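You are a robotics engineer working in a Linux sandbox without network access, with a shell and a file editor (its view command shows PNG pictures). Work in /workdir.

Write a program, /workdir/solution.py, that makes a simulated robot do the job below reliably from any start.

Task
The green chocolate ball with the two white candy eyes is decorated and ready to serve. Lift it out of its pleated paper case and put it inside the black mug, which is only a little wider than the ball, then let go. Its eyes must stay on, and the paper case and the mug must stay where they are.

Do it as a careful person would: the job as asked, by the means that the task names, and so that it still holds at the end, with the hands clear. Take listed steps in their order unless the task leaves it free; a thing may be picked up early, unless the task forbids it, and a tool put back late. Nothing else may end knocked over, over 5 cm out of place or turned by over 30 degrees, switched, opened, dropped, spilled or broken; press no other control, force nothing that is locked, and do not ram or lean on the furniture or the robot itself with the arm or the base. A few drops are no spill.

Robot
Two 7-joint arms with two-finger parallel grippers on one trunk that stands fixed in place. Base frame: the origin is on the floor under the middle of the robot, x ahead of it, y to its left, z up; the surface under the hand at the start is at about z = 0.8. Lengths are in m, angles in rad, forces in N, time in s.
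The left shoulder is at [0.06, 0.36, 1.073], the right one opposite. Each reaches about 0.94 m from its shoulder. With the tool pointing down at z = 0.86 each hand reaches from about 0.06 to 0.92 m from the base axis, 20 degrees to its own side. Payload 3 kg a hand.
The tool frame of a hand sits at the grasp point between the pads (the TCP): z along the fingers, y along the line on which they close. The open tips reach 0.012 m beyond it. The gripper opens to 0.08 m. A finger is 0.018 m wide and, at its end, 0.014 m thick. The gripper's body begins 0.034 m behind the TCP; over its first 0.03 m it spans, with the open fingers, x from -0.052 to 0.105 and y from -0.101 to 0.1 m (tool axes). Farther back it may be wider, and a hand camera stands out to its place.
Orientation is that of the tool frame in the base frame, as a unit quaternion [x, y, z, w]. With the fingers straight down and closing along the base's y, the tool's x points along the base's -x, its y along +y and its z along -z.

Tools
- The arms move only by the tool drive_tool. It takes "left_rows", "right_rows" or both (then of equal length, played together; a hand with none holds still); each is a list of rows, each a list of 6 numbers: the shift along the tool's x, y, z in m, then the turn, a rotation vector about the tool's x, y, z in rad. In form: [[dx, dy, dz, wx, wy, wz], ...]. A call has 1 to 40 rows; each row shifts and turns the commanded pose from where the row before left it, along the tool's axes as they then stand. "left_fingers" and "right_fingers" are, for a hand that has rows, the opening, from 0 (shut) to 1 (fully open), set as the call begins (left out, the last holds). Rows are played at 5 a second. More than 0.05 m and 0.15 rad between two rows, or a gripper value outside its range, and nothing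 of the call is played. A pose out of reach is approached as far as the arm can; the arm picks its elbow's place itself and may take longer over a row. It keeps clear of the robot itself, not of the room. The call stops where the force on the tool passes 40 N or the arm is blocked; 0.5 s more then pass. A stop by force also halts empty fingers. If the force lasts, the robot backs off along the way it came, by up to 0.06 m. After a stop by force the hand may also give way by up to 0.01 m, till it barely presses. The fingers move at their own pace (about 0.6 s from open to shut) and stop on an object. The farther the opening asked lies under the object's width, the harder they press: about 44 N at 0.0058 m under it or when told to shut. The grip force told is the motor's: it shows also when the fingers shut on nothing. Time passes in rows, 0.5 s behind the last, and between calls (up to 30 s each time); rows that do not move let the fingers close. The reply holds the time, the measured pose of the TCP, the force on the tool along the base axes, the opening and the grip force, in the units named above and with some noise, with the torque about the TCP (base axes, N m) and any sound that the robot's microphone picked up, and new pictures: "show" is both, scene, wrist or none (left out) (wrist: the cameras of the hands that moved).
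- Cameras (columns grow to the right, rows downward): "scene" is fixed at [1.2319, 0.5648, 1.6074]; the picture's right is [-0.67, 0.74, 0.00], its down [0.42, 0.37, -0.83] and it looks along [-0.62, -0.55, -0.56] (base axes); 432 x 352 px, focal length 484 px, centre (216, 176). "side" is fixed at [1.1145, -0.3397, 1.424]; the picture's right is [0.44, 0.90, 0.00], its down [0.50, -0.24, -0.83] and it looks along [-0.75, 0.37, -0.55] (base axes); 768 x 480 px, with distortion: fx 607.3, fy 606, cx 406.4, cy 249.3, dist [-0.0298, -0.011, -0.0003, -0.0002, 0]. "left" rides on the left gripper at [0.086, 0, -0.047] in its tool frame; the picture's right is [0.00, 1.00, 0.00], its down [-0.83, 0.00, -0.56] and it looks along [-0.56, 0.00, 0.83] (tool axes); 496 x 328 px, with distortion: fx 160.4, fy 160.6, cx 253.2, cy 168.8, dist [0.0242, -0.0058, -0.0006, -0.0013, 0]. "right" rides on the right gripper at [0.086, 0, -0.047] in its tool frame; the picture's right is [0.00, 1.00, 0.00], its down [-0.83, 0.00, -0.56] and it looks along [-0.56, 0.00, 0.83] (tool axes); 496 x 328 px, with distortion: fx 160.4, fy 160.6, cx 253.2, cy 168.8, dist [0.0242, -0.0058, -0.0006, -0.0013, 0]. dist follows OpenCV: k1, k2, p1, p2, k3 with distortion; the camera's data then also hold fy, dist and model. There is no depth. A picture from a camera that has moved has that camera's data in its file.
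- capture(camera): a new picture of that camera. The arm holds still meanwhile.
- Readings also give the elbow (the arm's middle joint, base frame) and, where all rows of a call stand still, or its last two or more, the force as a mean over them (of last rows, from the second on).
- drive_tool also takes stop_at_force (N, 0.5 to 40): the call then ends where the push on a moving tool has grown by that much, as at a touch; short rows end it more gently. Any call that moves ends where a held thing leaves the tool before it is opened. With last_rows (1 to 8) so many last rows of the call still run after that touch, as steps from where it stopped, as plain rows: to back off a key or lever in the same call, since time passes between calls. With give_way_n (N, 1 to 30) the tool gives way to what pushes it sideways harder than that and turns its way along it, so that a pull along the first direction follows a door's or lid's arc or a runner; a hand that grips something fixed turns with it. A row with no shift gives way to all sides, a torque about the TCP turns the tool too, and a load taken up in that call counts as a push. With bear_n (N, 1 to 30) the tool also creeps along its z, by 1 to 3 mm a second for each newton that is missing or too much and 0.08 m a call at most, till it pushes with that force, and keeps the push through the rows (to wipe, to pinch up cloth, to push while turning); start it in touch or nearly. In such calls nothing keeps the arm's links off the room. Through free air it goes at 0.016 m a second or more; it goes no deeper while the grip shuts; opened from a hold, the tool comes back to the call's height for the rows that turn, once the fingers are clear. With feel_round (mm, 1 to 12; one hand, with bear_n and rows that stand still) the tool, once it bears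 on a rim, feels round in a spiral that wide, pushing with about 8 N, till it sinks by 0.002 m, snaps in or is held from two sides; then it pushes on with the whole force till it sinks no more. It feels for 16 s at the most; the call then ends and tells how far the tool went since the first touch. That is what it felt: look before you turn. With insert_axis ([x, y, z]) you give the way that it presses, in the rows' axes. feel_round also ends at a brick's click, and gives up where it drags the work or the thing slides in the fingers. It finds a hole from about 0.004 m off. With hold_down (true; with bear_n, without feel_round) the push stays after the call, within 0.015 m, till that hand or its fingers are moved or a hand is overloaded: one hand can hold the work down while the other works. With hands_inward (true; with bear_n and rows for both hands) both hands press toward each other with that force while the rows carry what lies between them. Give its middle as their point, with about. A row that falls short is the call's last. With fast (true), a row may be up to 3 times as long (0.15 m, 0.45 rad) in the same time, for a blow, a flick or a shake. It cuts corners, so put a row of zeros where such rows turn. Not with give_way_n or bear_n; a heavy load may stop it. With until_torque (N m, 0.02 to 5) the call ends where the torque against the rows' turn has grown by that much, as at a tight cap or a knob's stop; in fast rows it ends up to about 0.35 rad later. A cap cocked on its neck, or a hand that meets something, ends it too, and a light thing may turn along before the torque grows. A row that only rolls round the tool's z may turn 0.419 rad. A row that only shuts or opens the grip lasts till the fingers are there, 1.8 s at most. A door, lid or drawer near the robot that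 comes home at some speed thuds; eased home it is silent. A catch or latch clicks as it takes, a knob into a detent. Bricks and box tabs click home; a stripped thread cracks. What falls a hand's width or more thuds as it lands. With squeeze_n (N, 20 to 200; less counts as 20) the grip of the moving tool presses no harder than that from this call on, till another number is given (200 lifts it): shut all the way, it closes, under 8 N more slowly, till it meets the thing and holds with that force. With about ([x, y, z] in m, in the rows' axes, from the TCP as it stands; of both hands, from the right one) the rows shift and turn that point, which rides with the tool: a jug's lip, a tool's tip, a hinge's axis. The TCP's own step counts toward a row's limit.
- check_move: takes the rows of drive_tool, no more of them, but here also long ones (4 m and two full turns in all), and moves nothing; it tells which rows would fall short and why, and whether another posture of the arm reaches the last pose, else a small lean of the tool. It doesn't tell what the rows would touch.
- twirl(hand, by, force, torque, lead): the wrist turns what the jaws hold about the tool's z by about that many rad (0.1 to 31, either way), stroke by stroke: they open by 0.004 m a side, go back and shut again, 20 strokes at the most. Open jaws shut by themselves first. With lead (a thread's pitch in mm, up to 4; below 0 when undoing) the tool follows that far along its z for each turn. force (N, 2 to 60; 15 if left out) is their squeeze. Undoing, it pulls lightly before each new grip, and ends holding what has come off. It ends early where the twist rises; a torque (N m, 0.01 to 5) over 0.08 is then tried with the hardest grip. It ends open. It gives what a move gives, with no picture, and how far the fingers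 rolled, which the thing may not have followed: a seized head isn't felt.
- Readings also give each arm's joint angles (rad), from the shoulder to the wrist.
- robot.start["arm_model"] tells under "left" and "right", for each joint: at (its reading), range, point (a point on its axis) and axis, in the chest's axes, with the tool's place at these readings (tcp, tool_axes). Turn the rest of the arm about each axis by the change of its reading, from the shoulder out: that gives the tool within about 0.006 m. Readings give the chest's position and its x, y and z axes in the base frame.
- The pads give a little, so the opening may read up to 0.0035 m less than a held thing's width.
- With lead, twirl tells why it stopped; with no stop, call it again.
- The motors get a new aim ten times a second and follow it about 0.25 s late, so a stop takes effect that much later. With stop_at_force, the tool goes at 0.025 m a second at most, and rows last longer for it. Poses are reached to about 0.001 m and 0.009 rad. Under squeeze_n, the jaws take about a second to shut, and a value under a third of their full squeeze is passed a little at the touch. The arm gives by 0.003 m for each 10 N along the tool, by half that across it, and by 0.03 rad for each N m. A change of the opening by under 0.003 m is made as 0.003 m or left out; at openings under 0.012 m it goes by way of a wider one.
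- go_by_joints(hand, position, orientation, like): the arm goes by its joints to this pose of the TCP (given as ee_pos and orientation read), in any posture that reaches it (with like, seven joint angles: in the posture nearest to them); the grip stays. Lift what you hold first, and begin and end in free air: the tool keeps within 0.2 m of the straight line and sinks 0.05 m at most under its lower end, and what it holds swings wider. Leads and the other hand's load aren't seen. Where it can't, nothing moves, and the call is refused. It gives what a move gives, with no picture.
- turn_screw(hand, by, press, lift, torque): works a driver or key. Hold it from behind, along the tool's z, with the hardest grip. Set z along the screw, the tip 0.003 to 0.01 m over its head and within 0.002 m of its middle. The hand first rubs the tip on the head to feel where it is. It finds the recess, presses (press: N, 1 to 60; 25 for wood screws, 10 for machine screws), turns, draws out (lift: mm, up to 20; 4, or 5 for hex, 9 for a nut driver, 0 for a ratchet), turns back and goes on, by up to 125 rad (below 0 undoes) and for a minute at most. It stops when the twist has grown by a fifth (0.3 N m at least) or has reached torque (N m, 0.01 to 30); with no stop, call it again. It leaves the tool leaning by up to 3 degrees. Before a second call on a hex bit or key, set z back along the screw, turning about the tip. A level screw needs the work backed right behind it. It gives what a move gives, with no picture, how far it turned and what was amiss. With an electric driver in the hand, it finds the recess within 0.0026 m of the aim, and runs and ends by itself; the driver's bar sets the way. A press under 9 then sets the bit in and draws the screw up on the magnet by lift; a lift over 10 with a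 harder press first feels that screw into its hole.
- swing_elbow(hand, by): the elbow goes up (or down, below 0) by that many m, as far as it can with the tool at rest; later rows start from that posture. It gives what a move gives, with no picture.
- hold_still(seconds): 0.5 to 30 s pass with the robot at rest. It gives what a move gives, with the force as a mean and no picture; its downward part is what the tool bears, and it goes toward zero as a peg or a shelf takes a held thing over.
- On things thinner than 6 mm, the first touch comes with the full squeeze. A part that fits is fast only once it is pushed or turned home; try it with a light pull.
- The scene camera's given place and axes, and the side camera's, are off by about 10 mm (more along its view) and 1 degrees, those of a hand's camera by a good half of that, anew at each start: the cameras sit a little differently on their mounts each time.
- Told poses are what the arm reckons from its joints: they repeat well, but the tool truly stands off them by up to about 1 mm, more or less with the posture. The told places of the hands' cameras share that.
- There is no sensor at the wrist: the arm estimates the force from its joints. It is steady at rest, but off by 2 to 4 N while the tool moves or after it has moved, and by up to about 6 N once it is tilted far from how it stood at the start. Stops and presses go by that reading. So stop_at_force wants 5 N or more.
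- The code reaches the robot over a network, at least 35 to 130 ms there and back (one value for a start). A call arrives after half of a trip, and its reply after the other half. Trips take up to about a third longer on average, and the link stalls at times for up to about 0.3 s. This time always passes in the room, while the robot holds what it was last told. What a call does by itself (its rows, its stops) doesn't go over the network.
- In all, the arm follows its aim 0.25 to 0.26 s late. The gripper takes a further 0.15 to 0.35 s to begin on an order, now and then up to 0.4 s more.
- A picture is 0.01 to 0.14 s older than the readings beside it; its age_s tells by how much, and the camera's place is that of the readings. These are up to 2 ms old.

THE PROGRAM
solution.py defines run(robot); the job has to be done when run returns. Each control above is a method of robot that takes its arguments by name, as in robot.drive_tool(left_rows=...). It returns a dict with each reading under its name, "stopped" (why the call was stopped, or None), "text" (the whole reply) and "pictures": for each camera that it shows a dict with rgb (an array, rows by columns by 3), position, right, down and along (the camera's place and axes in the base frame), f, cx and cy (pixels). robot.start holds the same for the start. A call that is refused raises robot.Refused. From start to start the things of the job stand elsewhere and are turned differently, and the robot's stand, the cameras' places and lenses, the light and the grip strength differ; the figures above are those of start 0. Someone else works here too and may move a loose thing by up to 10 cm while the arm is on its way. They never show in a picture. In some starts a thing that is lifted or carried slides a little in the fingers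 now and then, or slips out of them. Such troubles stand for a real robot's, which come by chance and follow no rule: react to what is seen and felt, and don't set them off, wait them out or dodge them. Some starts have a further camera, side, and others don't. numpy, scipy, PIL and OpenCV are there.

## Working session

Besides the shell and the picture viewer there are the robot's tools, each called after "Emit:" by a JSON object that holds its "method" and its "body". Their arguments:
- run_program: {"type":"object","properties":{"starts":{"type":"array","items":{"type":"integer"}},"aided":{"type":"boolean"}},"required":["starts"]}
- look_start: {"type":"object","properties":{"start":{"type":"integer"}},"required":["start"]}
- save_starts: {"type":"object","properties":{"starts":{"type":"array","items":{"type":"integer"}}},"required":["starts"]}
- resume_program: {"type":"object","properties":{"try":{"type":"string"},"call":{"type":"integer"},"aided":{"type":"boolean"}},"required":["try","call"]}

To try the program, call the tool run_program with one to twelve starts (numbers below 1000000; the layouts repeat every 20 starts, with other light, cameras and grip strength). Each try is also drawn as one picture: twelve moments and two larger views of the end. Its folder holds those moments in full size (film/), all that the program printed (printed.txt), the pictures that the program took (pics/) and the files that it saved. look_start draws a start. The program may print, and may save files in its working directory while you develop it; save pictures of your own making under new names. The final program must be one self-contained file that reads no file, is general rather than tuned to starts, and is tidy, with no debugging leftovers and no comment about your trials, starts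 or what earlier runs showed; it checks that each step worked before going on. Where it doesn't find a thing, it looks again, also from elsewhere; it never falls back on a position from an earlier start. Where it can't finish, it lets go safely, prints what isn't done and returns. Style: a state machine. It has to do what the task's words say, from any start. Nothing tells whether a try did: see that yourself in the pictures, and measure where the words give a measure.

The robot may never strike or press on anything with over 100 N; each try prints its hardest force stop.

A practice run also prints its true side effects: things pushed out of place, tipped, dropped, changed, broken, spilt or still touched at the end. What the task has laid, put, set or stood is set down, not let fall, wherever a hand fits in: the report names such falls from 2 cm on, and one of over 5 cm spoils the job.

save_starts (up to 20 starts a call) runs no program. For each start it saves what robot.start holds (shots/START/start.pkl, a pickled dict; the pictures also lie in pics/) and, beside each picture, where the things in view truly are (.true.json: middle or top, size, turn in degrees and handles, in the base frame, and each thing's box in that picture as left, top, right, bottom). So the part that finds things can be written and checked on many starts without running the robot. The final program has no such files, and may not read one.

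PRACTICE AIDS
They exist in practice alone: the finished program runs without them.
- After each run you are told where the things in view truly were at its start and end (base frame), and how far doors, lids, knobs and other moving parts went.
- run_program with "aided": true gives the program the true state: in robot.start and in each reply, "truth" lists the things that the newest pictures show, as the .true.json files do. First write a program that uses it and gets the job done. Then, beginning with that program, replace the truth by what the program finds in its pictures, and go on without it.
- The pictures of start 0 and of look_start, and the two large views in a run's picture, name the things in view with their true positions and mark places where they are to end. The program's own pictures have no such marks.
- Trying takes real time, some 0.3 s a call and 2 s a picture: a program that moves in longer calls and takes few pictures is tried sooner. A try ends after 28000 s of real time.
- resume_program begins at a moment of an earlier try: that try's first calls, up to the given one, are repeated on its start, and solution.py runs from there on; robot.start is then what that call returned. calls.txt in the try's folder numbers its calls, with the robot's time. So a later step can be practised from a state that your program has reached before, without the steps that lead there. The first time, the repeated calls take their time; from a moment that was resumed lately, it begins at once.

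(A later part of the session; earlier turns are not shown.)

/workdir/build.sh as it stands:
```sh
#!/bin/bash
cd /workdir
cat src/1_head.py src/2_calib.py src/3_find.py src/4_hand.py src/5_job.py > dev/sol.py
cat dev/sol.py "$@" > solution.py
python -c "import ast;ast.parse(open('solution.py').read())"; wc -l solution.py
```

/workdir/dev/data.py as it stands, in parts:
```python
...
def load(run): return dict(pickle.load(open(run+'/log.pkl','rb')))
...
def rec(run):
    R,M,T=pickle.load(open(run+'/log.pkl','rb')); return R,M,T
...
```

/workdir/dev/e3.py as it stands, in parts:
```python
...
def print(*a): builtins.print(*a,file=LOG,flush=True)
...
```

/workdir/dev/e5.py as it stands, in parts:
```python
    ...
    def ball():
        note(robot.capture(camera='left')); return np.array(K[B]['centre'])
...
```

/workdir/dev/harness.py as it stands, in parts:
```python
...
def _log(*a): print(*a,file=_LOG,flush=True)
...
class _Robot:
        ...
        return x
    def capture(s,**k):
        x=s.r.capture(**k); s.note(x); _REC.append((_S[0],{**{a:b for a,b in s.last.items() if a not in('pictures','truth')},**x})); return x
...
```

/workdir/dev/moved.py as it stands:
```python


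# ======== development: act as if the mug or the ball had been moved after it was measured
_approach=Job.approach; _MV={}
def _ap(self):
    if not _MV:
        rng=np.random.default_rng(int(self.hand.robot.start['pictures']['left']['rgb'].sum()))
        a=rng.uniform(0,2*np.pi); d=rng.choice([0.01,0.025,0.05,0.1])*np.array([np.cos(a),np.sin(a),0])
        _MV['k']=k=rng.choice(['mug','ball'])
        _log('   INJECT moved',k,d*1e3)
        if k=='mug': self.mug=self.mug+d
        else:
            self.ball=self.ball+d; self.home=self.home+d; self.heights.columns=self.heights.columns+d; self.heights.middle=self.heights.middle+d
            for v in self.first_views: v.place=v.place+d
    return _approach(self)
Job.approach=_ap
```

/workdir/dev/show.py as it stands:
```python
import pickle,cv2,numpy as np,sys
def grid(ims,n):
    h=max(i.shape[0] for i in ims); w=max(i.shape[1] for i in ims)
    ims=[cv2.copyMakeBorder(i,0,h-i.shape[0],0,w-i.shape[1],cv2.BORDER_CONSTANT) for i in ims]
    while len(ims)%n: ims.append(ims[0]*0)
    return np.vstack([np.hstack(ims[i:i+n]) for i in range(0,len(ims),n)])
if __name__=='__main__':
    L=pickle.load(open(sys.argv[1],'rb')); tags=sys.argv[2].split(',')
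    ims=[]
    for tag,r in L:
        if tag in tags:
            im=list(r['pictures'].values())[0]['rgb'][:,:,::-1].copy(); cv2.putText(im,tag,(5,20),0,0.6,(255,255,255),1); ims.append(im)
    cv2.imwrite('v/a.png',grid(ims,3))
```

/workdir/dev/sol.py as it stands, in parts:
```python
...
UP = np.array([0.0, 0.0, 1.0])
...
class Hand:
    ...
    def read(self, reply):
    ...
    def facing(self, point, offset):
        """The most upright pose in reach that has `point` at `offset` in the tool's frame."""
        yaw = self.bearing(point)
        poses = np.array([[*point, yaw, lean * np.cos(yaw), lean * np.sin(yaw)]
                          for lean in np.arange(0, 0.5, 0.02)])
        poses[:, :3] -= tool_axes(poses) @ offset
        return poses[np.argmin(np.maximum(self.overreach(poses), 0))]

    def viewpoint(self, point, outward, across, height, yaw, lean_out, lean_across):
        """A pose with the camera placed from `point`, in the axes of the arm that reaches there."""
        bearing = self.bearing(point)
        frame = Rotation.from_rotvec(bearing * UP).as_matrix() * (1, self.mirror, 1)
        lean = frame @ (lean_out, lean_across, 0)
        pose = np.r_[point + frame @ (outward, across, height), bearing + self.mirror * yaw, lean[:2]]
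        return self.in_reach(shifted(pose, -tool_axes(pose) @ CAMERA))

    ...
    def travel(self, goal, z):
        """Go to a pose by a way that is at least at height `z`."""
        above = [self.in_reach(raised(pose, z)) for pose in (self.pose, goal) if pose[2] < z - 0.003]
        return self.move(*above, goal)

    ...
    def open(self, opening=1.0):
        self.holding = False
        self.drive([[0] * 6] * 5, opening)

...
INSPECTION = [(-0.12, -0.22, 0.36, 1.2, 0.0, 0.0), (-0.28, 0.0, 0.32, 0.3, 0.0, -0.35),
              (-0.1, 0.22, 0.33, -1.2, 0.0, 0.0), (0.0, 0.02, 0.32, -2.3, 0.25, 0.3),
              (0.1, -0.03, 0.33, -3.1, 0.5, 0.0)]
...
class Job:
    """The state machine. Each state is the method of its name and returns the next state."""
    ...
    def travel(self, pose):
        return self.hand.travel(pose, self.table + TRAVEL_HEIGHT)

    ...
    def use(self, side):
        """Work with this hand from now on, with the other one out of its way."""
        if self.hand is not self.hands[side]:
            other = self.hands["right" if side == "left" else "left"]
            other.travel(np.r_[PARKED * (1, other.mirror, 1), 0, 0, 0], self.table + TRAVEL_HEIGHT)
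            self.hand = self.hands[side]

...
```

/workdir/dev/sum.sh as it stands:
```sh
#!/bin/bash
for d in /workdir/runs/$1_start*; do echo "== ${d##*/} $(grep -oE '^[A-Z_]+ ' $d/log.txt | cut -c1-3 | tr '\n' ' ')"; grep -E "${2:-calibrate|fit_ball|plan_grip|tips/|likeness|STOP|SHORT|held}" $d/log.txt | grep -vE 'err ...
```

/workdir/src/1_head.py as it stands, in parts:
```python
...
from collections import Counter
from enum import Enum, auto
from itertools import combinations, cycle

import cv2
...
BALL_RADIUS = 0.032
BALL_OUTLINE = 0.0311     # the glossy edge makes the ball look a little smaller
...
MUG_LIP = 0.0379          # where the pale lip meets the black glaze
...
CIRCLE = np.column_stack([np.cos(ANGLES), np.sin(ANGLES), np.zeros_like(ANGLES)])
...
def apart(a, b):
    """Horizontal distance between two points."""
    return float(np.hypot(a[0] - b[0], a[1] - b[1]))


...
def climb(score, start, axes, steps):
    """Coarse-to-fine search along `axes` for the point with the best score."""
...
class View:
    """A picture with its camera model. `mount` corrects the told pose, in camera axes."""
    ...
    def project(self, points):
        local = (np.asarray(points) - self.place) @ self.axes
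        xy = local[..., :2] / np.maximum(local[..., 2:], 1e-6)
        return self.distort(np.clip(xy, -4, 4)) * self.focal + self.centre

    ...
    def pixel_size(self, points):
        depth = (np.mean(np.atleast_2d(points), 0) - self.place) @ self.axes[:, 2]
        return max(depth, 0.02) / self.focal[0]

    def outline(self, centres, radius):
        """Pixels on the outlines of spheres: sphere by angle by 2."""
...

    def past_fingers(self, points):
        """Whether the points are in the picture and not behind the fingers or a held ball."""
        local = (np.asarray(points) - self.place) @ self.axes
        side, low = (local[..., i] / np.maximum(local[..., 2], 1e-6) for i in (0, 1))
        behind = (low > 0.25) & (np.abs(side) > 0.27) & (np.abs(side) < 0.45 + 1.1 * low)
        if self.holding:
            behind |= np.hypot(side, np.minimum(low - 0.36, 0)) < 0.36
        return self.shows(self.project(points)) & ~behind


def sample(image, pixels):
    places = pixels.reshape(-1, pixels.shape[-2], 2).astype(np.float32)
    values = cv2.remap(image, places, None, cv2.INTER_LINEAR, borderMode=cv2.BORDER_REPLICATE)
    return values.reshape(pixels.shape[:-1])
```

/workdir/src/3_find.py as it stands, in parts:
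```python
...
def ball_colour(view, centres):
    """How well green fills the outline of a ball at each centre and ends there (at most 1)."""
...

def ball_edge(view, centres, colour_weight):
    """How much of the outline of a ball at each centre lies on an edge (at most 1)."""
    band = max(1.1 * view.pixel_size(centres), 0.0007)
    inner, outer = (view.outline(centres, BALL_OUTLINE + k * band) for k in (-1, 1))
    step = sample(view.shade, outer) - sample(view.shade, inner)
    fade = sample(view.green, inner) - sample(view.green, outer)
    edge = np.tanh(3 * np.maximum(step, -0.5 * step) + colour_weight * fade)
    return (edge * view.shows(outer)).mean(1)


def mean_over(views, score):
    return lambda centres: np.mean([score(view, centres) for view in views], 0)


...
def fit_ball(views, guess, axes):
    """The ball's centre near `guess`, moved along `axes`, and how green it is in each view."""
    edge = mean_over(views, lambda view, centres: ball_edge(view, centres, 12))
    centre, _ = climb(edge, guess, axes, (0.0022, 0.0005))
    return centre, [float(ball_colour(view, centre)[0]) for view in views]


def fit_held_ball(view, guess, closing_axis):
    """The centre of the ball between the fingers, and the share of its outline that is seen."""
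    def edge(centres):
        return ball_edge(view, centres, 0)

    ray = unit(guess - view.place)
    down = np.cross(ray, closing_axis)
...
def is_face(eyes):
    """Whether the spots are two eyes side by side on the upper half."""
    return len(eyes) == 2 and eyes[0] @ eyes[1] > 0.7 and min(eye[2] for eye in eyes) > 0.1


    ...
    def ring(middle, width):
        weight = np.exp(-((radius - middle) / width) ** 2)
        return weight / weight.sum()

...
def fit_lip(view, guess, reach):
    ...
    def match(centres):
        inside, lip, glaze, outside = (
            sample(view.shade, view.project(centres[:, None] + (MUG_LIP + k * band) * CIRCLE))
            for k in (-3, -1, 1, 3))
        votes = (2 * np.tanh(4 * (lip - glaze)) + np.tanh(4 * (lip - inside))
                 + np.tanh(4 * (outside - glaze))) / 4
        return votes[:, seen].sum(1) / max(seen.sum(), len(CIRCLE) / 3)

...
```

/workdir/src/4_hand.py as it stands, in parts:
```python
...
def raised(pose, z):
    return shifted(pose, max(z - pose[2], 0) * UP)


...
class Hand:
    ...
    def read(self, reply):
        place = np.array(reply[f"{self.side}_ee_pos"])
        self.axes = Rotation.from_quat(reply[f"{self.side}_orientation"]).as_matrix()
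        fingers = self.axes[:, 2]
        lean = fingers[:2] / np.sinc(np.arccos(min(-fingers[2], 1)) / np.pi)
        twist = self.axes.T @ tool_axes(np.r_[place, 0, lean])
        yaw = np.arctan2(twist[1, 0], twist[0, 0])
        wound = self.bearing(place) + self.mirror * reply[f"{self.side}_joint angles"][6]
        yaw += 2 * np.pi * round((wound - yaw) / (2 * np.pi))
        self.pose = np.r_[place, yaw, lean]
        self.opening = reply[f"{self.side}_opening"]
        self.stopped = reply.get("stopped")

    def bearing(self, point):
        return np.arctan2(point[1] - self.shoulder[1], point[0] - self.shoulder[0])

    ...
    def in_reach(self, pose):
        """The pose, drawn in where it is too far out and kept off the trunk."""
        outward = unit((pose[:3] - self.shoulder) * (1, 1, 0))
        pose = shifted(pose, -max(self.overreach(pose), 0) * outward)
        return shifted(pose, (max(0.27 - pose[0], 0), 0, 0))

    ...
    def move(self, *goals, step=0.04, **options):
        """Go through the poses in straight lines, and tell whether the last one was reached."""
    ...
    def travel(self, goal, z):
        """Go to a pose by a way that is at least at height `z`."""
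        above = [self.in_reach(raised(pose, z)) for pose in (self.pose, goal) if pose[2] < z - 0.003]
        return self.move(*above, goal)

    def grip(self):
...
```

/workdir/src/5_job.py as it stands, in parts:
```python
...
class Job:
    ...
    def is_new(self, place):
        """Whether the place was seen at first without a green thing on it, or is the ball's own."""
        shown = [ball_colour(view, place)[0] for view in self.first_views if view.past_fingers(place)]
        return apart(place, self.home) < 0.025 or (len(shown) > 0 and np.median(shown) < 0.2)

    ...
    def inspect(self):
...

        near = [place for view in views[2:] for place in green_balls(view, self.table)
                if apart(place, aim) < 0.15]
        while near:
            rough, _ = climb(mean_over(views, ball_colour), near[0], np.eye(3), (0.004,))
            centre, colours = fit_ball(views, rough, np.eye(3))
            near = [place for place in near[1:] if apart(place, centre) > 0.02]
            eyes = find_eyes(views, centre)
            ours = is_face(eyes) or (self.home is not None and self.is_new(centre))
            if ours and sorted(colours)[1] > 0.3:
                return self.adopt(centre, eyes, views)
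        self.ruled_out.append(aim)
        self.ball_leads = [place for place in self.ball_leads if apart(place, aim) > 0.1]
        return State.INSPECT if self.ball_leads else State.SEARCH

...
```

```bash
cd /workdir; python - <<'E'
def sub(path, old, new):
    s=open(path).read(); assert s.count(old)==1,(path,old,s.count(old)); open(path,'w').write(s.replace(old,new))
H,F,J='src/1_head.py','src/3_find.py','src/5_job.py'
sub(H,'''    def past_fingers(self''','''    def ring(self, centres, radius):
        """Pixels on level circles: circle by angle by 2."""
        return self.project(np.atleast_2d(centres)[:, None] + radius * CIRCLE)

    def past_fingers(self''')
sub(F,'''def ball_edge(view, centres, colour_weight):
    """How much of the outline of a ball at each centre lies on an edge (at most 1)."""
    band = max(1.1 * view.pixel_size(centres), 0.0007)
    inner, outer = (view.outline(centres, BALL_OUTLINE + k * band) for k in (-1, 1))
''','''def ball_edge(view, centres, colour_weight=12, shape=View.outline, radius=BALL_OUTLINE):
    """How much of the outline of a ball at each centre lies on an edge (at most 1)."""
    band = max(1.1 * view.pixel_size(centres), 0.0007)
    inner, outer = (shape(view, centres, radius + k * band) for k in (-1, 1))
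''')
sub(F,'''    edge = mean_over(views, lambda view, centres: ball_edge(view, centres, 12))
    centre, _ = climb(edge, guess, axes, (0.0022, 0.0005))
    return centre, [float(ball_colour(view, centre)[0]) for view in views]
''','''    centre, _ = climb(mean_over(views, ball_edge), guess, axes, (0.0022, 0.0005))
    return centre, [float(ball_colour(view, centre)[0]) for view in views]


def is_sphere(views, centre):
    """Whether a ball explains the views better than a flat disc does, such as melt in a bowl."""
    disc_edge = partial(ball_edge, shape=View.ring, radius=1.1 * BALL_RADIUS)
    _, as_disc = climb(mean_over(views, disc_edge), centre, np.eye(3), (0.0022, 0.0005))
    return mean_over(views, ball_edge)(centre)[0] > as_disc + 0.02
''')
sub(F,'''    def edge(centres):
        return ball_edge(view, centres, 0)

    ray''','''    edge = partial(ball_edge, view, colour_weight=0)
    ray''')
sub(F,'''        inside, lip, glaze, outside = (
            sample(view.shade, view.project(centres[:, None] + (MUG_LIP + k * band) * CIRCLE))
            for k in (-3, -1, 1, 3))''','''        inside, lip, glaze, outside = (sample(view.shade, view.ring(centres, MUG_LIP + k * band))
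                                       for k in (-3, -1, 1, 3))''')
sub(H,'from enum import Enum, auto\n','from enum import Enum, auto\nfrom functools import partial\n')
sub(J,'''            ours = is_face(eyes) or (self.home is not None and self.is_new(centre))
            if ours and sorted(colours)[1] > 0.3:
''','''            may_have_rolled = self.grip_pose is not None and self.is_new(centre)
            if (is_face(eyes) or may_have_rolled) and sorted(colours)[1] > 0.3 and is_sphere(views, centre):
''')
sub(J,'apart(place, self.home) < 0.025','apart(place, self.home) < 0.05')
E
echo "_spy('is_sphere',lambda r,*a: f'{r}')" >> dev/harness.py
./build.sh dev/harness.py dev/moved.py; sed -n '/^LIFT/,$p' runs/013_start67/log.txt | cut -c1-170 | grep -vE 'mugs|find_eyes'; grep -E 'SHORT|plan_grip' runs/013_start69/log.txt | cut -c1-150 | head -16
```

```text
1179 solution.py
LIFT t=63 left [765.4  52.  843.2] open 0.0621 tips/ball [ 4.4 -0.9 -1.8]
    case_likeness 0.82
MOVE_OFF t=65 left [764.2  52.7 895. ] open 0.0621 
   STOP stopped in row 12 (left hand): the held thing left the tool; the commanded pose is now the measured one None 68.2
RECOVER t=68 left [592.7 -92.  895.5] open 0.0543 
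CHECK t=72 left [ 592.1  -92.1 1048.8] open 0.0799 
    is_dark_green False
INSPECT t=74 left [ 458.3 -290.  1056.9] open 0.0799 
    fit_ball [598.  -85.5 832.8] err [1.  0.5 0.8] col [63.7 71.  44.8 75.  73.2]
    fit_ball [598.  -85.  831.6] err [ 1.   1.  -0.4] col [64.1 70.3 45.5 74.9 73.8]
APPROACH t=89 left [ 615.6 -141.3 1046.9] open 0.0799 
    plan_grip left off [0. 0. 7.] turn -0.00 lean -0.00 0.00
    fit_ball [599.2 -85.5 831.6] err [ 2.2  0.5 -0.4] col [57.7]
    fit_ball [599.7 -85.  831.6] err [ 2.7  1.  -0.4] col [56.3]
GRIP t=101 left [598.6 -84.  890.7] open 0.0799 
LIFT t=107 left [598.9 -84.6 839. ] open 0.0621 tips/ball [ 1.9  1.4 -5. ]
MOVE_OFF t=108 left [597.4 -84.7 891.5] open 0.0621 
    fit_held_ball 0.79 off [0.5 0.6 4.1] err [ 1.3  0.3 -0.2]
CARRY t=110 left [ 556.7 -119.3  891.7] open 0.0637 
    carry z 0.952
    fit_lip 0.67 moved [-0.3  0.2] err [ 0.3 -1.2]
    fit_held_ball 0.79 off [ 2.2 -1.6 -9.9] err [ 2.7 -2.1 -2.9]
LOWER t=113 left [ 423.5 -235.6  953. ] open 0.0605 
   STOP stopped in row 5 (left hand): the force on the tool changed by as much as was asked; the commanded pose now lies on the row's line, as far along as the tool got N
   SHORT [ 422.6 -233.5  907.1] [-1.  -0.4  0.3  3.   0.   0. ]
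RELEASE t=116 left [ 421.6 -233.9  907.4] open 0.0605 tips/mug [-1.2 -0.6  0.4]
CHECK t=118 left [ 422.4 -234.2  908.1] open 0.0756 
    is_dark_green True
END None 120.2
    plan_grip left off [ 0.2 -0.7 12. ] turn -0.90 lean -0.01 0.06
    plan_grip left off [-1.2 -0.3  7.8] turn -0.00 lean 0.15 0.03
    plan_grip left off [-0.4  0.1  7. ] turn 0.30 lean 0.06 -0.01
    plan_grip left off [-1.4 -0.3  9.3] turn -0.00 lean 0.15 0.03
    plan_grip left off [-0.4  0.1  7. ] turn 0.15 lean 0.06 -0.02
   SHORT [757.9  -1.1 976.6] [   -8.7     5.4    72.1 -1441.9   181.8   -88.4]
    plan_grip left off [-1.2 -1.6  9.8] turn -0.15 lean 0.12 0.16
   SHORT [749.4 -26.3 977.1] [   -0.3    30.3    71.4 -1133.4   120.8  -267.2]
    plan_grip left off [-3.6 -0.3  9.2] turn 0.30 lean 0.37 0.04
    plan_grip left off [-4.2 -0.4 10.7] turn 0.30 lean 0.37 0.04
    plan_grip left off [-4.2 -0.4 10.7] turn 0.30 lean 0.37 0.04
    plan_grip left off [-4.2 -0.4 10.7] turn 0.30 lean 0.37 0.04
    plan_grip left off [-2.5  1.1 10.1] turn 0.45 lean 0.24 -0.11
   SHORT [763.5   0.2 848.5] [-1.7  2.4  8.6  0.1 -6.1 -1. ]
   SHORT [ 622.8  -87.7 1112.6] [  76.5   71.   -43.6 -516.4  172.7  -72.7]
   SHORT [ 717.2   -7.6 1043.4] [ 11.   32.2  11.8 216.1 -68.  -27. ]
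```

```bash
cd /workdir/dev; cat > t23.py <<'E'
from data import *
np.set_printoptions(precision=2,suppress=True,linewidth=200)
R,M,T=rec(sys.argv[1])
for s,r in R[int(sys.argv[2]):int(sys.argv[3])]:
    side=list(r['pictures'])[0]
    print(s[:4],round(r['clock']),np.array(r[side+'_joint angles']),np.array(r[side+'_ee_pos']),np.array(r[side+'_elbow']))
E
python t23.py ../runs/013_start69 0 60; python - <<'E'
import pickle,glob
s=pickle.load(open(sorted(glob.glob('/workdir/shots/*/start.pkl'))[0],'rb'))
for j in s['arm_model']['left']['joints'] if isinstance(s['arm_model']['left'],dict) and 'joints' in s['arm_model']['left'] else []: print(j['range'],end=' ')
E
sed -n 50,62p ../runs/013_start69/calls.txt | cut -c1-250
```

```text
SEAR 4 [ 0.51 -0.18  0.26  2.01  0.04  1.3   0.76] [0.42 0.   1.17] [0.07 0.33 1.4 ]
INSP 6 [ 0.47  0.31  0.2   1.56 -0.06  1.29  1.45] [ 0.58 -0.03  1.11] [0.21 0.27 1.35]
INSP 9 [ 0.19 -0.03  0.12  2.13  0.4   1.12 -0.02] [0.54 0.15 1.07] [0.13 0.34 1.39]
INSP 13 [ 0.11  0.38  0.13  1.52 -0.06  1.25 -1.38] [0.71 0.21 1.08] [0.25 0.33 1.34]
INSP 16 [ 0.3   0.34  0.26  1.76 -0.54  0.89 -1.89] [0.67 0.05 1.04] [0.23 0.29 1.35]
INSP 19 [ 0.09  0.55  0.46  1.59 -0.43  0.58 -2.79] [0.75 0.01 1.05] [0.28 0.3  1.3 ]
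FIND 27 [ 0.94  0.53  0.29  1.38 -0.16  1.26  0.08] [ 0.34 -0.29  1.06] [0.17 0.16 1.31]
APPR 31 [ 0.38  0.52  0.13  1.59 -0.12  1.08 -0.81] [0.66 0.05 0.97] [0.27 0.27 1.31]
INSP 36 [ 0.68  0.28 -0.02  1.58  0.    1.27  1.42] [ 0.57 -0.04  1.11] [0.19 0.26 1.35]
INSP 38 [ 0.43 -0.05 -0.1   2.15  0.39  1.11 -0.02] [0.54 0.14 1.07] [0.12 0.34 1.39]
INSP 42 [ 0.37  0.37 -0.16  1.55  0.06  1.24 -1.45] [0.71 0.21 1.08] [0.24 0.3  1.34]
INSP 45 [ 0.56  0.32 -0.02  1.79 -0.43  0.85 -1.94] [0.66 0.05 1.04] [0.21 0.27 1.35]
INSP 48 [ 0.29  0.5   0.23  1.62 -0.23  0.54 -2.92] [0.74 0.   1.05] [0.27 0.28 1.31]
APPR 56 [ 0.72  0.8  -0.31  1.19  0.13  1.07 -0.02] [ 0.74 -0.01  0.98] [0.29 0.19 1.24]
APPR 60 [ 0.68  0.92 -0.28  1.18  0.15  0.96 -0.04] [ 0.76 -0.    0.9 ] [0.31 0.19 1.2 ]
INSP 64 [ 1.07  0.31 -0.48  1.58  0.14  1.28  1.33] [ 0.57 -0.04  1.11] [0.17 0.23 1.35]
INSP 67 [ 0.85 -0.05 -0.53  2.15  0.37  1.1   0.  ] [0.54 0.14 1.07] [0.13 0.35 1.39]
INSP 70 [ 0.67  0.41 -0.53  1.54  0.21  1.25 -1.54] [0.71 0.21 1.08] [0.24 0.28 1.33]
INSP 74 [ 0.91  0.34 -0.42  1.8  -0.25  0.82 -2.05] [0.66 0.05 1.04] [0.19 0.24 1.35]
INSP 76 [ 0.59  0.49 -0.12  1.63  0.06  0.53 -3.09] [0.74 0.   1.05] [0.25 0.25 1.31]
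APPR 85 [ 0.8   0.96 -0.61  0.97  0.5   1.28  0.13] [ 0.76 -0.    0.98] [0.3  0.18 1.2 ]
INSP 88 [ 1.42  0.42 -0.93  1.58  0.34  1.31  1.21] [ 0.57 -0.04  1.11] [0.15 0.2  1.34]
INSP 90 [ 1.27 -0.08 -0.94  2.15  0.32  1.1   0.04] [0.54 0.14 1.07] [0.13 0.36 1.39]
INSP 94 [ 0.9   0.49 -0.84  1.54  0.38  1.28 -1.64] [0.71 0.21 1.08] [0.23 0.24 1.33]
INSP 97 [ 1.19  0.41 -0.73  1.8  -0.07  0.81 -2.16] [0.66 0.05 1.04] [0.18 0.21 1.34]
INSP 100 [ 0.8   0.51 -0.36  1.62  0.27  0.54 -3.21] [0.74 0.   1.05] [0.24 0.22 1.31]
APPR 108 [ 1.02  0.96 -0.84  1.16  0.62  1.16 -0.22] [ 0.75 -0.01  0.97] [0.27 0.15 1.21]
APPR 112 [ 0.96  1.06 -0.78  1.14  0.64  1.06 -0.23] [ 0.76 -0.    0.9 ] [0.28 0.14 1.18]
INSP 116 [ 1.61  0.6  -1.24  1.56  0.57  1.39  1.09] [ 0.57 -0.04  1.11] [0.13 0.16 1.32]
INSP 118 [ 1.72 -0.21 -1.35  2.15  0.17  1.07  0.15] [0.54 0.14 1.07] [0.15 0.4  1.39]
INSP 122 [ 2.52 -0.67 -1.98  1.51 -0.62  1.37 -1.06] [0.71 0.21 1.08] [0.28 0.43 1.3 ]
INSP 125 [ 2.73 -0.65 -1.95  1.73 -1.06  1.17 -1.63] [0.66 0.05 1.04] [0.29 0.38 1.31]
INSP 128 [ 2.74 -0.94 -1.89  1.54 -1.21  0.91 -2.46] [0.74 0.   1.05] [0.34 0.39 1.24]
APPR 139 [ 2.83 -1.18 -1.77  1.5  -1.52  1.29  1.01] [ 0.71 -0.01  0.97] [0.37 0.38 1.18]
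INSP 142 [ 2.8  -1.01 -1.52  1.49 -1.01  1.65  1.96] [ 0.58 -0.04  1.11] [0.34 0.37 1.25]
INSP 145 [ 2.13 -1.44 -1.26  2.06 -1.02  1.55  0.98] [0.54 0.14 1.07] [0.29 0.58 1.14]
INSP 149 [ 2.46 -1.31 -1.34  1.44 -1.33  1.83 -0.82] [0.71 0.21 1.08] [0.34 0.49 1.17]
INSP 152 [ 2.65 -1.26 -1.45  1.69 -1.64  1.68 -1.55] [0.67 0.05 1.04] [0.36 0.43 1.18]
INSP 155 [ 2.7  -1.42 -1.44  1.51 -1.72  1.31 -2.43] [0.74 0.   1.05] [0.38 0.42 1.13]
APPR 163 [ 2.81 -1.45 -1.51  1.5  -1.81  1.52  1.  ] [ 0.71 -0.01  0.97] [0.38 0.38 1.12]
INSP 166 [ 2.85 -1.29 -1.28  1.48 -1.31  1.88  2.03] [ 0.58 -0.03  1.11] [0.37 0.37 1.18]
INSP 169 [ 2.13 -1.44 -1.25  2.06 -1.03  1.56  0.99] [0.54 0.14 1.07] [0.29 0.58 1.14]
INSP 173 [ 2.47 -1.31 -1.34  1.44 -1.34  1.84 -0.82] [0.71 0.21 1.08] [0.35 0.48 1.17]
INSP 177 [ 2.65 -1.26 -1.44  1.68 -1.64  1.68 -1.55] [0.67 0.05 1.04] [0.36 0.43 1.18]
INSP 180 [ 2.7  -1.42 -1.44  1.51 -1.73  1.31 -2.43] [0.74 0.   1.05] [0.38 0.42 1.13]
APPR 188 [ 2.81 -1.45 -1.51  1.5  -1.82  1.53  0.99] [ 0.71 -0.01  0.97] [0.38 0.39 1.12]
INSP 191 [ 2.86 -1.28 -1.29  1.46 -1.29  1.87  2.03] [ 0.58 -0.04  1.11] [0.37 0.37 1.19]
INSP 194 [ 2.14 -1.44 -1.25  2.05 -1.03  1.56  0.99] [0.54 0.14 1.07] [0.29 0.58 1.14]
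INSP 198 [ 2.47 -1.31 -1.34  1.42 -1.33  1.83 -0.82] [0.71 0.21 1.08] [0.34 0.48 1.17]
INSP 202 [ 2.65 -1.26 -1.45  1.69 -1.64  1.68 -1.55] [0.67 0.05 1.04] [0.36 0.43 1.18]
INSP 205 [ 2.7  -1.42 -1.44  1.51 -1.73  1.3  -2.43] [0.75 0.   1.05] [0.38 0.42 1.13]
APPR 213 [ 2.81 -1.45 -1.5   1.49 -1.81  1.53  0.99] [ 0.71 -0.01  0.97] [0.38 0.38 1.12]
INSP 216 [ 2.86 -1.29 -1.28  1.46 -1.31  1.89  2.03] [ 0.58 -0.04  1.11] [0.37 0.37 1.18]
INSP 219 [ 2.14 -1.46 -1.25  2.06 -1.04  1.56  0.99] [0.54 0.14 1.07] [0.29 0.58 1.13]
INSP 222 [ 2.47 -1.32 -1.32  1.43 -1.35  1.85 -0.82] [0.71 0.21 1.08] [0.35 0.48 1.17]
INSP 226 [ 2.66 -1.27 -1.44  1.67 -1.64  1.7  -1.55] [0.67 0.05 1.04] [0.36 0.43 1.18]
INSP 229 [ 2.7  -1.43 -1.44  1.52 -1.74  1.31 -2.43] [0.74 0.   1.05] [0.38 0.42 1.13]
APPR 237 [ 2.77 -1.46 -1.5   1.42 -1.63  1.45  1.03] [0.73 0.01 0.97] [0.38 0.4  1.11]
APPR 241 [ 2.82 -1.5  -1.63  1.33 -1.63  1.31  1.01] [0.75 0.   0.9 ] [0.38 0.38 1.09]
INSP 247 [ 2.86 -1.18 -1.58  1.31 -1.3   1.51  1.25] [ 0.7  -0.02  1.07] [0.36 0.36 1.19]
50 97.2 s drive_tool
51 97.3 s capture
52 100.2 s drive_tool
53 100.3 s capture
54 108.0 s drive_tool
55 108.1 s capture
56 111.8 s drive_tool
57 111.8 s capture
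58 115.5 s drive_tool
59 115.6 s capture
60 118.3 s drive_tool
61 118.4 s capture
62 122.0 s drive_tool
```

```bash
cd /workdir; cat > dev/e6.py <<'E'

# ======== experiment: posture drift
def run(robot):
    np.set_printoptions(precision=2,suppress=True,linewidth=200)
    job=Job(robot); job.use('left'); h=job.hand
    aim=np.array([0.75,0.02,0.8])
    def show(tag,r): print(tag,np.array(r['left_joint angles']),np.array(r['left_elbow']),round(r['clock']),r['stopped'])
    for k in range(7):
        for i,p in enumerate(INSPECTION):
            job.travel(h.viewpoint(aim,*p))
            if i==0:
                show(f'{k} before',robot.hold_still(seconds=0.5))
                if k in (0,3,4,5,6):
                    try:
                        p0=h.pose.copy(); r=robot.swing_elbow(hand='left',by=0.1); h.read(r); show('  after',r); print('   ',(h.pose-p0)*1e3, r['text'].split('\n')[-1][:200] if k in(0,3) else '')
                    except robot.Refused as e: print('refused',e)
        job.travel(h.facing(aim+0.033*UP,np.array([0,0,0.142])))
E
./build.sh dev/e6.py
```

```text
1115 solution.py
```

Emit:
{"method": "run_program", "body": {"starts": [69], "aided": true}}

```text
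start 69: the program ran to its end; ended at 167 s after 55 calls; force stops 0; side effects: none; picture: runs/014_start69/film.png
truly, at the start (base frame, m): chocolate bomb with eyes middle [0.711, 0.053, 0.833], turned -90.0 degrees; mug middle [0.317, -0.247, 0.847], turned -100.0 degrees; left eye of the bomb middle [0.705, 0.06, 0.866], turned -79.0 degrees; right eye of the bomb middle [0.713, 0.044, 0.866], turned -116.0 degrees; bat stopper middle [0.859, 0.003, 0.934], turned -95.0 degrees; food brush middle [0.783, 0.02, 0.842], turned -111.0 degrees; skull stopper middle [0.856, -0.122, 0.945], turned -108.0 degrees; paper case of the bomb with eyes middle [0.712, 0.05, 0.815], turned -70.0 degrees; round piping nozzle middle [0.572, -0.394, 0.814], turned -4.0 degrees; tall flameless candle middle [0.909, 0.115, 0.895], turned -90.0 degrees; skeleton hand ornament middle [0.698, 0.218, 0.821], turned -90.0 degrees; small bowl middle [0.767, -0.006, 0.82], turned -90.0 degrees; string lights middle [0.811, 0.078, 0.81]; potion bottle middle [0.859, 0.003, 0.858], turned -95.0 degrees; grass piping nozzle middle [0.651, -0.394, 0.814], turned -177.0 degrees; raven stopper middle [0.957, -0.065, 0.954], turned -98.0 degrees
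truly, at the end (base frame, m): chocolate bomb with eyes middle [0.711, 0.053, 0.833], turned -90.0 degrees; mug middle [0.317, -0.247, 0.847], turned -100.0 degrees; right eye of the bomb middle [0.713, 0.044, 0.866], turned -116.0 degrees; bat stopper middle [0.859, 0.003, 0.934], turned -95.0 degrees; left eye of the bomb middle [0.705, 0.06, 0.866], turned -79.0 degrees; food brush middle [0.783, 0.02, 0.842], turned -111.0 degrees; small bowl middle [0.767, -0.006, 0.82], turned -90.0 degrees; paper case of the bomb with eyes middle [0.712, 0.05, 0.815], turned -70.0 degrees; potion bottle middle [0.859, 0.003, 0.858], turned -95.0 degrees; skull stopper middle [0.856, -0.122, 0.945], turned -108.0 degrees; string lights middle [0.811, 0.078, 0.81]; tall flameless candle middle [0.909, 0.115, 0.895], turned -90.0 degrees; lace cloth middle [0.836, 0.08, 0.8], its own corners [[0.538, 0.48, 0.8], [0.538, -0.32, 0.8], [1.135, -0.32, 0.8], [1.135, 0.48, 0.8]], 100% lying open; potion bottle middle [0.856, -0.122, 0.864], turned -108.0 degrees; raven stopper middle [0.957, -0.065, 0.954], turned -98.0 degrees; short flameless candle middle [0.748, -0.188, 0.875], turned -50.0 degrees
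0 before [ 0.6   0.46  0.08  1.33 -0.04  1.35  1.42] [0.23 0.23 1.32] 5 None
  after [ 0.6   0.46  0.08  1.33 -0.04  1.36  1.42] [0.23 0.23 1.32] 6 None
    [-0.2  -0.3  -0.4  -4.45 -1.87 -0.73] chest axes: [[1.0, 0.0, 0.0], [0.0, 1.0, 0.0], [0.0, 0.0, 1.0]]
1 before [ 0.77  0.46 -0.15  1.32  0.07  1.36  1.36] [0.22 0.22 1.32] 29 None
2 before [ 0.93  0.48 -0.36  1.33  0.17  1.36  1.31] [0.21 0.21 1.32] 52 None
3 before [ 1.08  0.52 -0.58  1.31  0.28  1.39  1.25] [0.2  0.19 1.31] 75 None
  after [ 0.92  0.48 -0.34  1.32  0.16  1.37  1.32] [0.21 0.21 1.32] 76 None
    [-0.2  -0.4  -0.2  -4.45 -2.58  1.14] chest axes: [[1.0, 0.0, 0.0], [0.0, 1.0, -0.0001], [0.0, 0.0001, 1.0]]
4 before [ 1.04  0.52 -0.53  1.31  0.25  1.39  1.27] [0.21 0.19 1.31] 99 None
  after [ 0.84  0.47 -0.24  1.31  0.11  1.37  1.35] [0.22 0.21 1.32] 100 None
    [-0.3   0.1   0.1  -6.31 -1.12 -2.58] 
5 before [ 0.98  0.49 -0.43  1.32  0.2   1.37  1.29] [0.21 0.2  1.32] 123 None
  after [ 0.98  0.49 -0.43  1.32  0.2   1.37  1.29] [0.21 0.2  1.32] 124 None
    [-0.1  -0.1   0.   -2.59 -1.86 -0.72] 
6 before [ 1.11  0.54 -0.62  1.3   0.31  1.4   1.25] [0.2  0.19 1.31] 147 None
  after [ 0.96  0.5  -0.41  1.31  0.2   1.38  1.3 ] [0.21 0.2  1.31] 148 None
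    [-0.1   0.2   0.3  -4.46 -1.13 -2.59]
```

```bash
cd /workdir; python - <<'E'
def sub(path, old, new):
    s=open(path).read(); assert s.count(old)==1,(path,old,s.count(old)); open(path,'w').write(s.replace(old,new))
A='src/4_hand.py'
sub(A,'''        wound = self.bearing(place) + self.mirror * reply[f"{self.side}_joint angles"][6]
''','''        self.joints = reply[f"{self.side}_joint angles"]
        wound = self.bearing(place) + self.mirror * self.joints[6]
''')
sub(A,'''        """Go to a pose by a way that is at least at height `z`."""
        above = [self.in_reach(raised(pose, z)) for pose in (self.pose, goal) if pose[2] < z - 0.003]
        return self.move(*above, goal)
''','''        """Go to a pose by a way that is at least at height `z`; raise an elbow that has drifted aside."""
        above = [self.in_reach(raised(pose, z)) for pose in (self.pose, goal) if pose[2] < z - 0.003]
        arrived = self.move(*above, goal)
        if abs(self.joints[2]) > 0.5 and not self.holding:
            self.read(self.robot.swing_elbow(hand=self.side, by=0.1))
        return arrived
''')
sub('dev/harness.py','''    def capture(s,**k):''','''    def swing_elbow(s,**k):
        j=s.last[k['hand']+'_joint angles'][2]; x=s.r.swing_elbow(**k); s.last=x; _log('   elbow',j,x[k['hand']+'_joint angles'][2],x['stopped']); return x
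    def capture(s,**k):''')
E
cat >> dev/moved.py <<'E'
E
sed -i "s/k=rng.choice(\['mug','ball'\])/k='ball'/; s/rng.choice(\[0.01,0.025,0.05,0.1\])/rng.choice([0.03,0.05,0.1])/" dev/moved.py
./build.sh dev/harness.py dev/moved.py
```

```text
1185 solution.py
```

Emit:
{"method": "run_program", "body": {"starts": [62,69,70,71], "aided": true}}

```text
start 62: the program ran to its end; ended at 79 s after 45 calls; force stops 0; side effects: none; picture: runs/015_start62/film.png
truly, at the start (base frame, m): chocolate bomb with eyes middle [0.811, 0.053, 0.833], turned -90.0 degrees; mug middle [0.528, 0.006, 0.847], turned 113.0 degrees; round piping nozzle middle [0.672, -0.394, 0.814], turned -4.0 degrees; short flameless candle middle [0.848, -0.188, 0.875], turned -50.0 degrees; grass piping nozzle middle [0.751, -0.394, 0.814], turned -177.0 degrees; round-tip piping bag middle [0.669, -0.488, 0.82]; grass-tip piping bag middle [0.752, -0.488, 0.821]
truly, at the end (base frame, m): chocolate bomb with eyes middle [0.533, -0.009, 0.839], turned -124.0 degrees; mug middle [0.528, 0.007, 0.847], turned 113.0 degrees; right eye of the bomb middle [0.511, -0.004, 0.864], turned -134.0 degrees; left eye of the bomb middle [0.515, 0.013, 0.858], turned -126.0 degrees; paper case of the bomb with eyes middle [0.812, 0.052, 0.815], turned -70.0 degrees; short flameless candle middle [0.848, -0.188, 0.875], turned -50.0 degrees; food brush middle [0.883, 0.02, 0.842], turned -111.0 degrees; small bowl middle [0.867, -0.006, 0.82], turned -90.0 degrees; skull stopper middle [0.956, -0.122, 0.945], turned -108.0 degrees; bat stopper middle [0.959, 0.003, 0.934], turned -95.0 degrees; skeleton hand ornament middle [0.798, 0.218, 0.821], turned -90.0 degrees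; string lights middle [0.911, 0.078, 0.81]; potion bottle middle [0.956, -0.122, 0.864], turned -108.0 degrees; potion bottle middle [0.959, 0.003, 0.858], turned -95.0 degrees; round piping nozzle middle [0.672, -0.394, 0.814], turned -4.0 degrees
The ball is in the mug.

start 69: the program ran to its end; ended at 127 s after 67 calls; force stops 0; side effects: none; picture: runs/015_start69/film.png
truly, at the start (base frame, m): chocolate bomb with eyes middle [0.711, 0.053, 0.833], turned -90.0 degrees; mug middle [0.317, -0.247, 0.847], turned -100.0 degrees; left eye of the bomb middle [0.705, 0.06, 0.866], turned -79.0 degrees; right eye of the bomb middle [0.713, 0.044, 0.866], turned -116.0 degrees; bat stopper middle [0.859, 0.003, 0.934], turned -95.0 degrees; food brush middle [0.783, 0.02, 0.842], turned -111.0 degrees; skull stopper middle [0.856, -0.122, 0.945], turned -108.0 degrees; paper case of the bomb with eyes middle [0.712, 0.05, 0.815], turned -70.0 degrees; round piping nozzle middle [0.572, -0.394, 0.814], turned -4.0 degrees; tall flameless candle middle [0.909, 0.115, 0.895], turned -90.0 degrees; skeleton hand ornament middle [0.698, 0.218, 0.821], turned -90.0 degrees; small bowl middle [0.767, -0.006, 0.82], turned -90.0 degrees; string lights middle [0.811, 0.078, 0.81]; potion bottle middle [0.859, 0.003, 0.858], turned -95.0 degrees; grass piping nozzle middle [0.651, -0.394, 0.814], turned -177.0 degrees; raven stopper middle [0.957, -0.065, 0.954], turned -98.0 degrees
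truly, at the end (base frame, m): chocolate bomb with eyes middle [0.319, -0.23, 0.839], turned -104.0 degrees; mug middle [0.317, -0.247, 0.847], turned -100.0 degrees; right eye of the bomb middle [0.341, -0.237, 0.864], turned -135.0 degrees; left eye of the bomb middle [0.34, -0.219, 0.864], turned -86.0 degrees; round piping nozzle middle [0.572, -0.394, 0.814], turned -4.0 degrees; round-tip piping bag middle [0.569, -0.488, 0.82]; grass piping nozzle middle [0.651, -0.394, 0.814], turned -177.0 degrees; grass-tip piping bag middle [0.652, -0.488, 0.821]
The ball is in the mug.

start 70: the program ran to its end; ended at 75 s after 44 calls; force stops 0; side effects: none; picture: runs/015_start70/film.png
truly, at the start (base frame, m): chocolate bomb with eyes middle [0.762, 0.053, 0.833], turned -90.0 degrees; mug middle [0.52, -0.014, 0.847], turned -107.0 degrees; left eye of the bomb middle [0.756, 0.059, 0.866], turned -79.0 degrees; skeleton hand ornament middle [0.748, 0.217, 0.821], turned -90.0 degrees; right eye of the bomb middle [0.763, 0.043, 0.866], turned -116.0 degrees; round piping nozzle middle [0.622, -0.394, 0.814], turned -4.0 degrees; paper case of the bomb with eyes middle [0.762, 0.05, 0.815], turned -70.0 degrees; short flameless candle middle [0.798, -0.188, 0.875], turned -50.0 degrees; grass piping nozzle middle [0.701, -0.394, 0.814], turned -177.0 degrees
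truly, at the end (base frame, m): chocolate bomb with eyes middle [0.526, 0.001, 0.839], turned -86.0 degrees; mug middle [0.52, -0.014, 0.847], turned -107.0 degrees; right eye of the bomb middle [0.528, -0.008, 0.872], turned -112.0 degrees; left eye of the bomb middle [0.52, 0.008, 0.872], turned -75.0 degrees; paper case of the bomb with eyes middle [0.763, 0.051, 0.815], turned -70.0 degrees; short flameless candle middle [0.798, -0.188, 0.875], turned -50.0 degrees; food brush middle [0.833, 0.02, 0.842], turned -111.0 degrees; small bowl middle [0.817, -0.006, 0.82], turned -90.0 degrees; bat stopper middle [0.909, 0.003, 0.934], turned -95.0 degrees; skull stopper middle [0.906, -0.122, 0.945], turned -108.0 degrees; string lights middle [0.861, 0.078, 0.81]; potion bottle middle [0.909, 0.003, 0.858], turned -95.0 degrees; skeleton hand ornament middle [0.748, 0.217, 0.821], turned -90.0 degrees; potion bottle middle [0.906, -0.122, 0.864], turned -108.0 degrees; lace cloth middle [0.887, 0.08, 0.8], its own corners [[0.588, 0.48, 0.8], [0.588, -0.32, 0.8], [1.185, -0.32, 0.8], [1.185, 0.48, 0.8]], 100% lying open; tall flameless candle middle [0.959, 0.115, 0.895], turned -90.0 degrees
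The ball is in the mug.

start 71: the program ran to its end; ended at 80 s after 44 calls; force stops 0; side effects: none; picture: runs/015_start71/film.png
truly, at the start (base frame, m): chocolate bomb with eyes middle [0.812, 0.103, 0.833], turned -90.0 degrees; mug middle [0.478, -0.228, 0.847], turned -67.0 degrees; left eye of the bomb middle [0.806, 0.109, 0.866], turned -79.0 degrees; right eye of the bomb middle [0.813, 0.093, 0.866], turned -116.0 degrees; round piping nozzle middle [0.672, -0.344, 0.814], turned -4.0 degrees; paper case of the bomb with eyes middle [0.812, 0.1, 0.815], turned -70.0 degrees; bat stopper middle [0.959, 0.053, 0.934], turned -95.0 degrees; skeleton hand ornament middle [0.798, 0.267, 0.821], turned -90.0 degrees; round-tip piping bag middle [0.669, -0.438, 0.82]; food brush middle [0.883, 0.07, 0.842], turned -111.0 degrees; grass piping nozzle middle [0.751, -0.344, 0.814], turned -177.0 degrees; grass-tip piping bag middle [0.752, -0.438, 0.821]; small bowl middle [0.867, 0.044, 0.82], turned -90.0 degrees; short flameless candle middle [0.848, -0.138, 0.875], turned -50.0 degrees; string lights middle [0.911, 0.128, 0.81]; skull stopper middle [0.956, -0.072, 0.945], turned -108.0 degrees
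truly, at the end (base frame, m): chocolate bomb with eyes middle [0.47, -0.211, 0.839], turned -126.0 degrees; mug middle [0.478, -0.227, 0.847], turned -67.0 degrees; right eye of the bomb middle [0.447, -0.206, 0.864], turned -136.0 degrees; left eye of the bomb middle [0.452, -0.19, 0.859], turned -128.0 degrees; round piping nozzle middle [0.672, -0.344, 0.814], turned -4.0 degrees; round-tip piping bag middle [0.669, -0.438, 0.82]; grass piping nozzle middle [0.751, -0.344, 0.814], turned -177.0 degrees; grass-tip piping bag middle [0.752, -0.438, 0.821]; short flameless candle middle [0.848, -0.138, 0.875], turned -50.0 degrees; candy eye middle [0.831, -0.348, 0.806], turned 40.0 degrees; candy eye middle [0.84, -0.361, 0.806], turned 50.0 degrees; candy eye middle [0.851, -0.34, 0.806], turned -170.0 degrees; candy eye middle [0.843, -0.379, 0.806], turned -100.0 degrees; eye dish middle [0.855, -0.36, 0.807], turned -90.0 degrees; candy eye middle [0.855, -0.366, 0.806], turned -90.0 degrees; candy eye middle [0.866, -0.332, 0.806], turned 180.0 degrees
The ball is in the mug.
```

```bash
cd /workdir; dev/sum.sh 015 "INJECT|STOP|SHORT|elbow|sphere|tips/" 420 | sed -E 's/the held thing left the tool; the commanded pose is now the measured one/OUT/g; s/the force on the tool changed[^|]*/FORCE/g' | cut -c1-430
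```

```text
== 015_start62 SEA INS FIN APP INS APP GRI LIF MOV CAR LOW REL CHE END 
elbow 0.571 0.435 None|elbow 0.621 0.436 None|is_sphere True|INJECT moved ball [-24.7 -17.1 0. ]|is_sphere True|LIFT open 0.0619 tips/ball [ 1.8 2.9 -0.3]|RELEASE open 0.0619 tips/mug [1.5 1.3 1.4]|
== 015_start69 SEA INS FIN APP INS APP GRI LIF MOV INS APP GRI LIF MOV CAR LOW REL CHE END 
is_sphere True|INJECT moved ball [20.7 21.8 0. ]|is_sphere True|LIFT open 0.0619 tips/ball [ 2.3 0.5 -1.1]|is_sphere True|elbow -0.583 -0.396 None|LIFT open 0.0623 tips/ball [ 2.2 1.8 -5.3]|RELEASE open 0.0608 tips/mug [ 0.4 -1.5 1. ]|
== 015_start70 SEA INS FIN APP INS APP GRI LIF MOV CAR LOW REL CHE END 
elbow 0.651 0.305 None|is_sphere True|INJECT moved ball [-27. 42.1 0. ]|is_sphere True|LIFT open 0.0619 tips/ball [2.4 0.5 0.1]|RELEASE open 0.0619 tips/mug [ 1.7 -3.2 1.2]|
== 015_start71 SEA INS FIN APP INS APP GRI LIF MOV CAR LOW REL CHE END 
elbow 0.588 0.529 None|is_sphere True|INJECT moved ball [-47. 17.2 0. ]|is_sphere True|LIFT open 0.0619 tips/ball [ 1.8 1. -1.2]|RELEASE open 0.0619 tips/mug [ 1.5 -1.9 0.4]|
```

```bash
cd /workdir; cat > dev/faults.py <<'E'


# ======== development: faults (mug vanishes once the ball is held; first grip too low)
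_approach=Job.approach; _F={}
def _ap(self):
    if not _F:
        _F['k']=k='nomug' if self.ball[0]>0.79 else 'low'
        _log('   INJECT',k)
        if k=='low': self.spare=-0.001
        _F['job']=self
    return _approach(self)
Job.approach=_ap
_mugs,_lip=mugs,fit_lip
def _gone(): return _F.get('k')=='nomug' and _F['job'].hand.holding
def mugs(v,t): return [] if _gone() else _mugs(v,t)
def fit_lip(v,g,r): return (g,0.0) if _gone() else _lip(v,g,r)
E
./build.sh dev/harness.py dev/faults.py
```

```text
1185 solution.py
```

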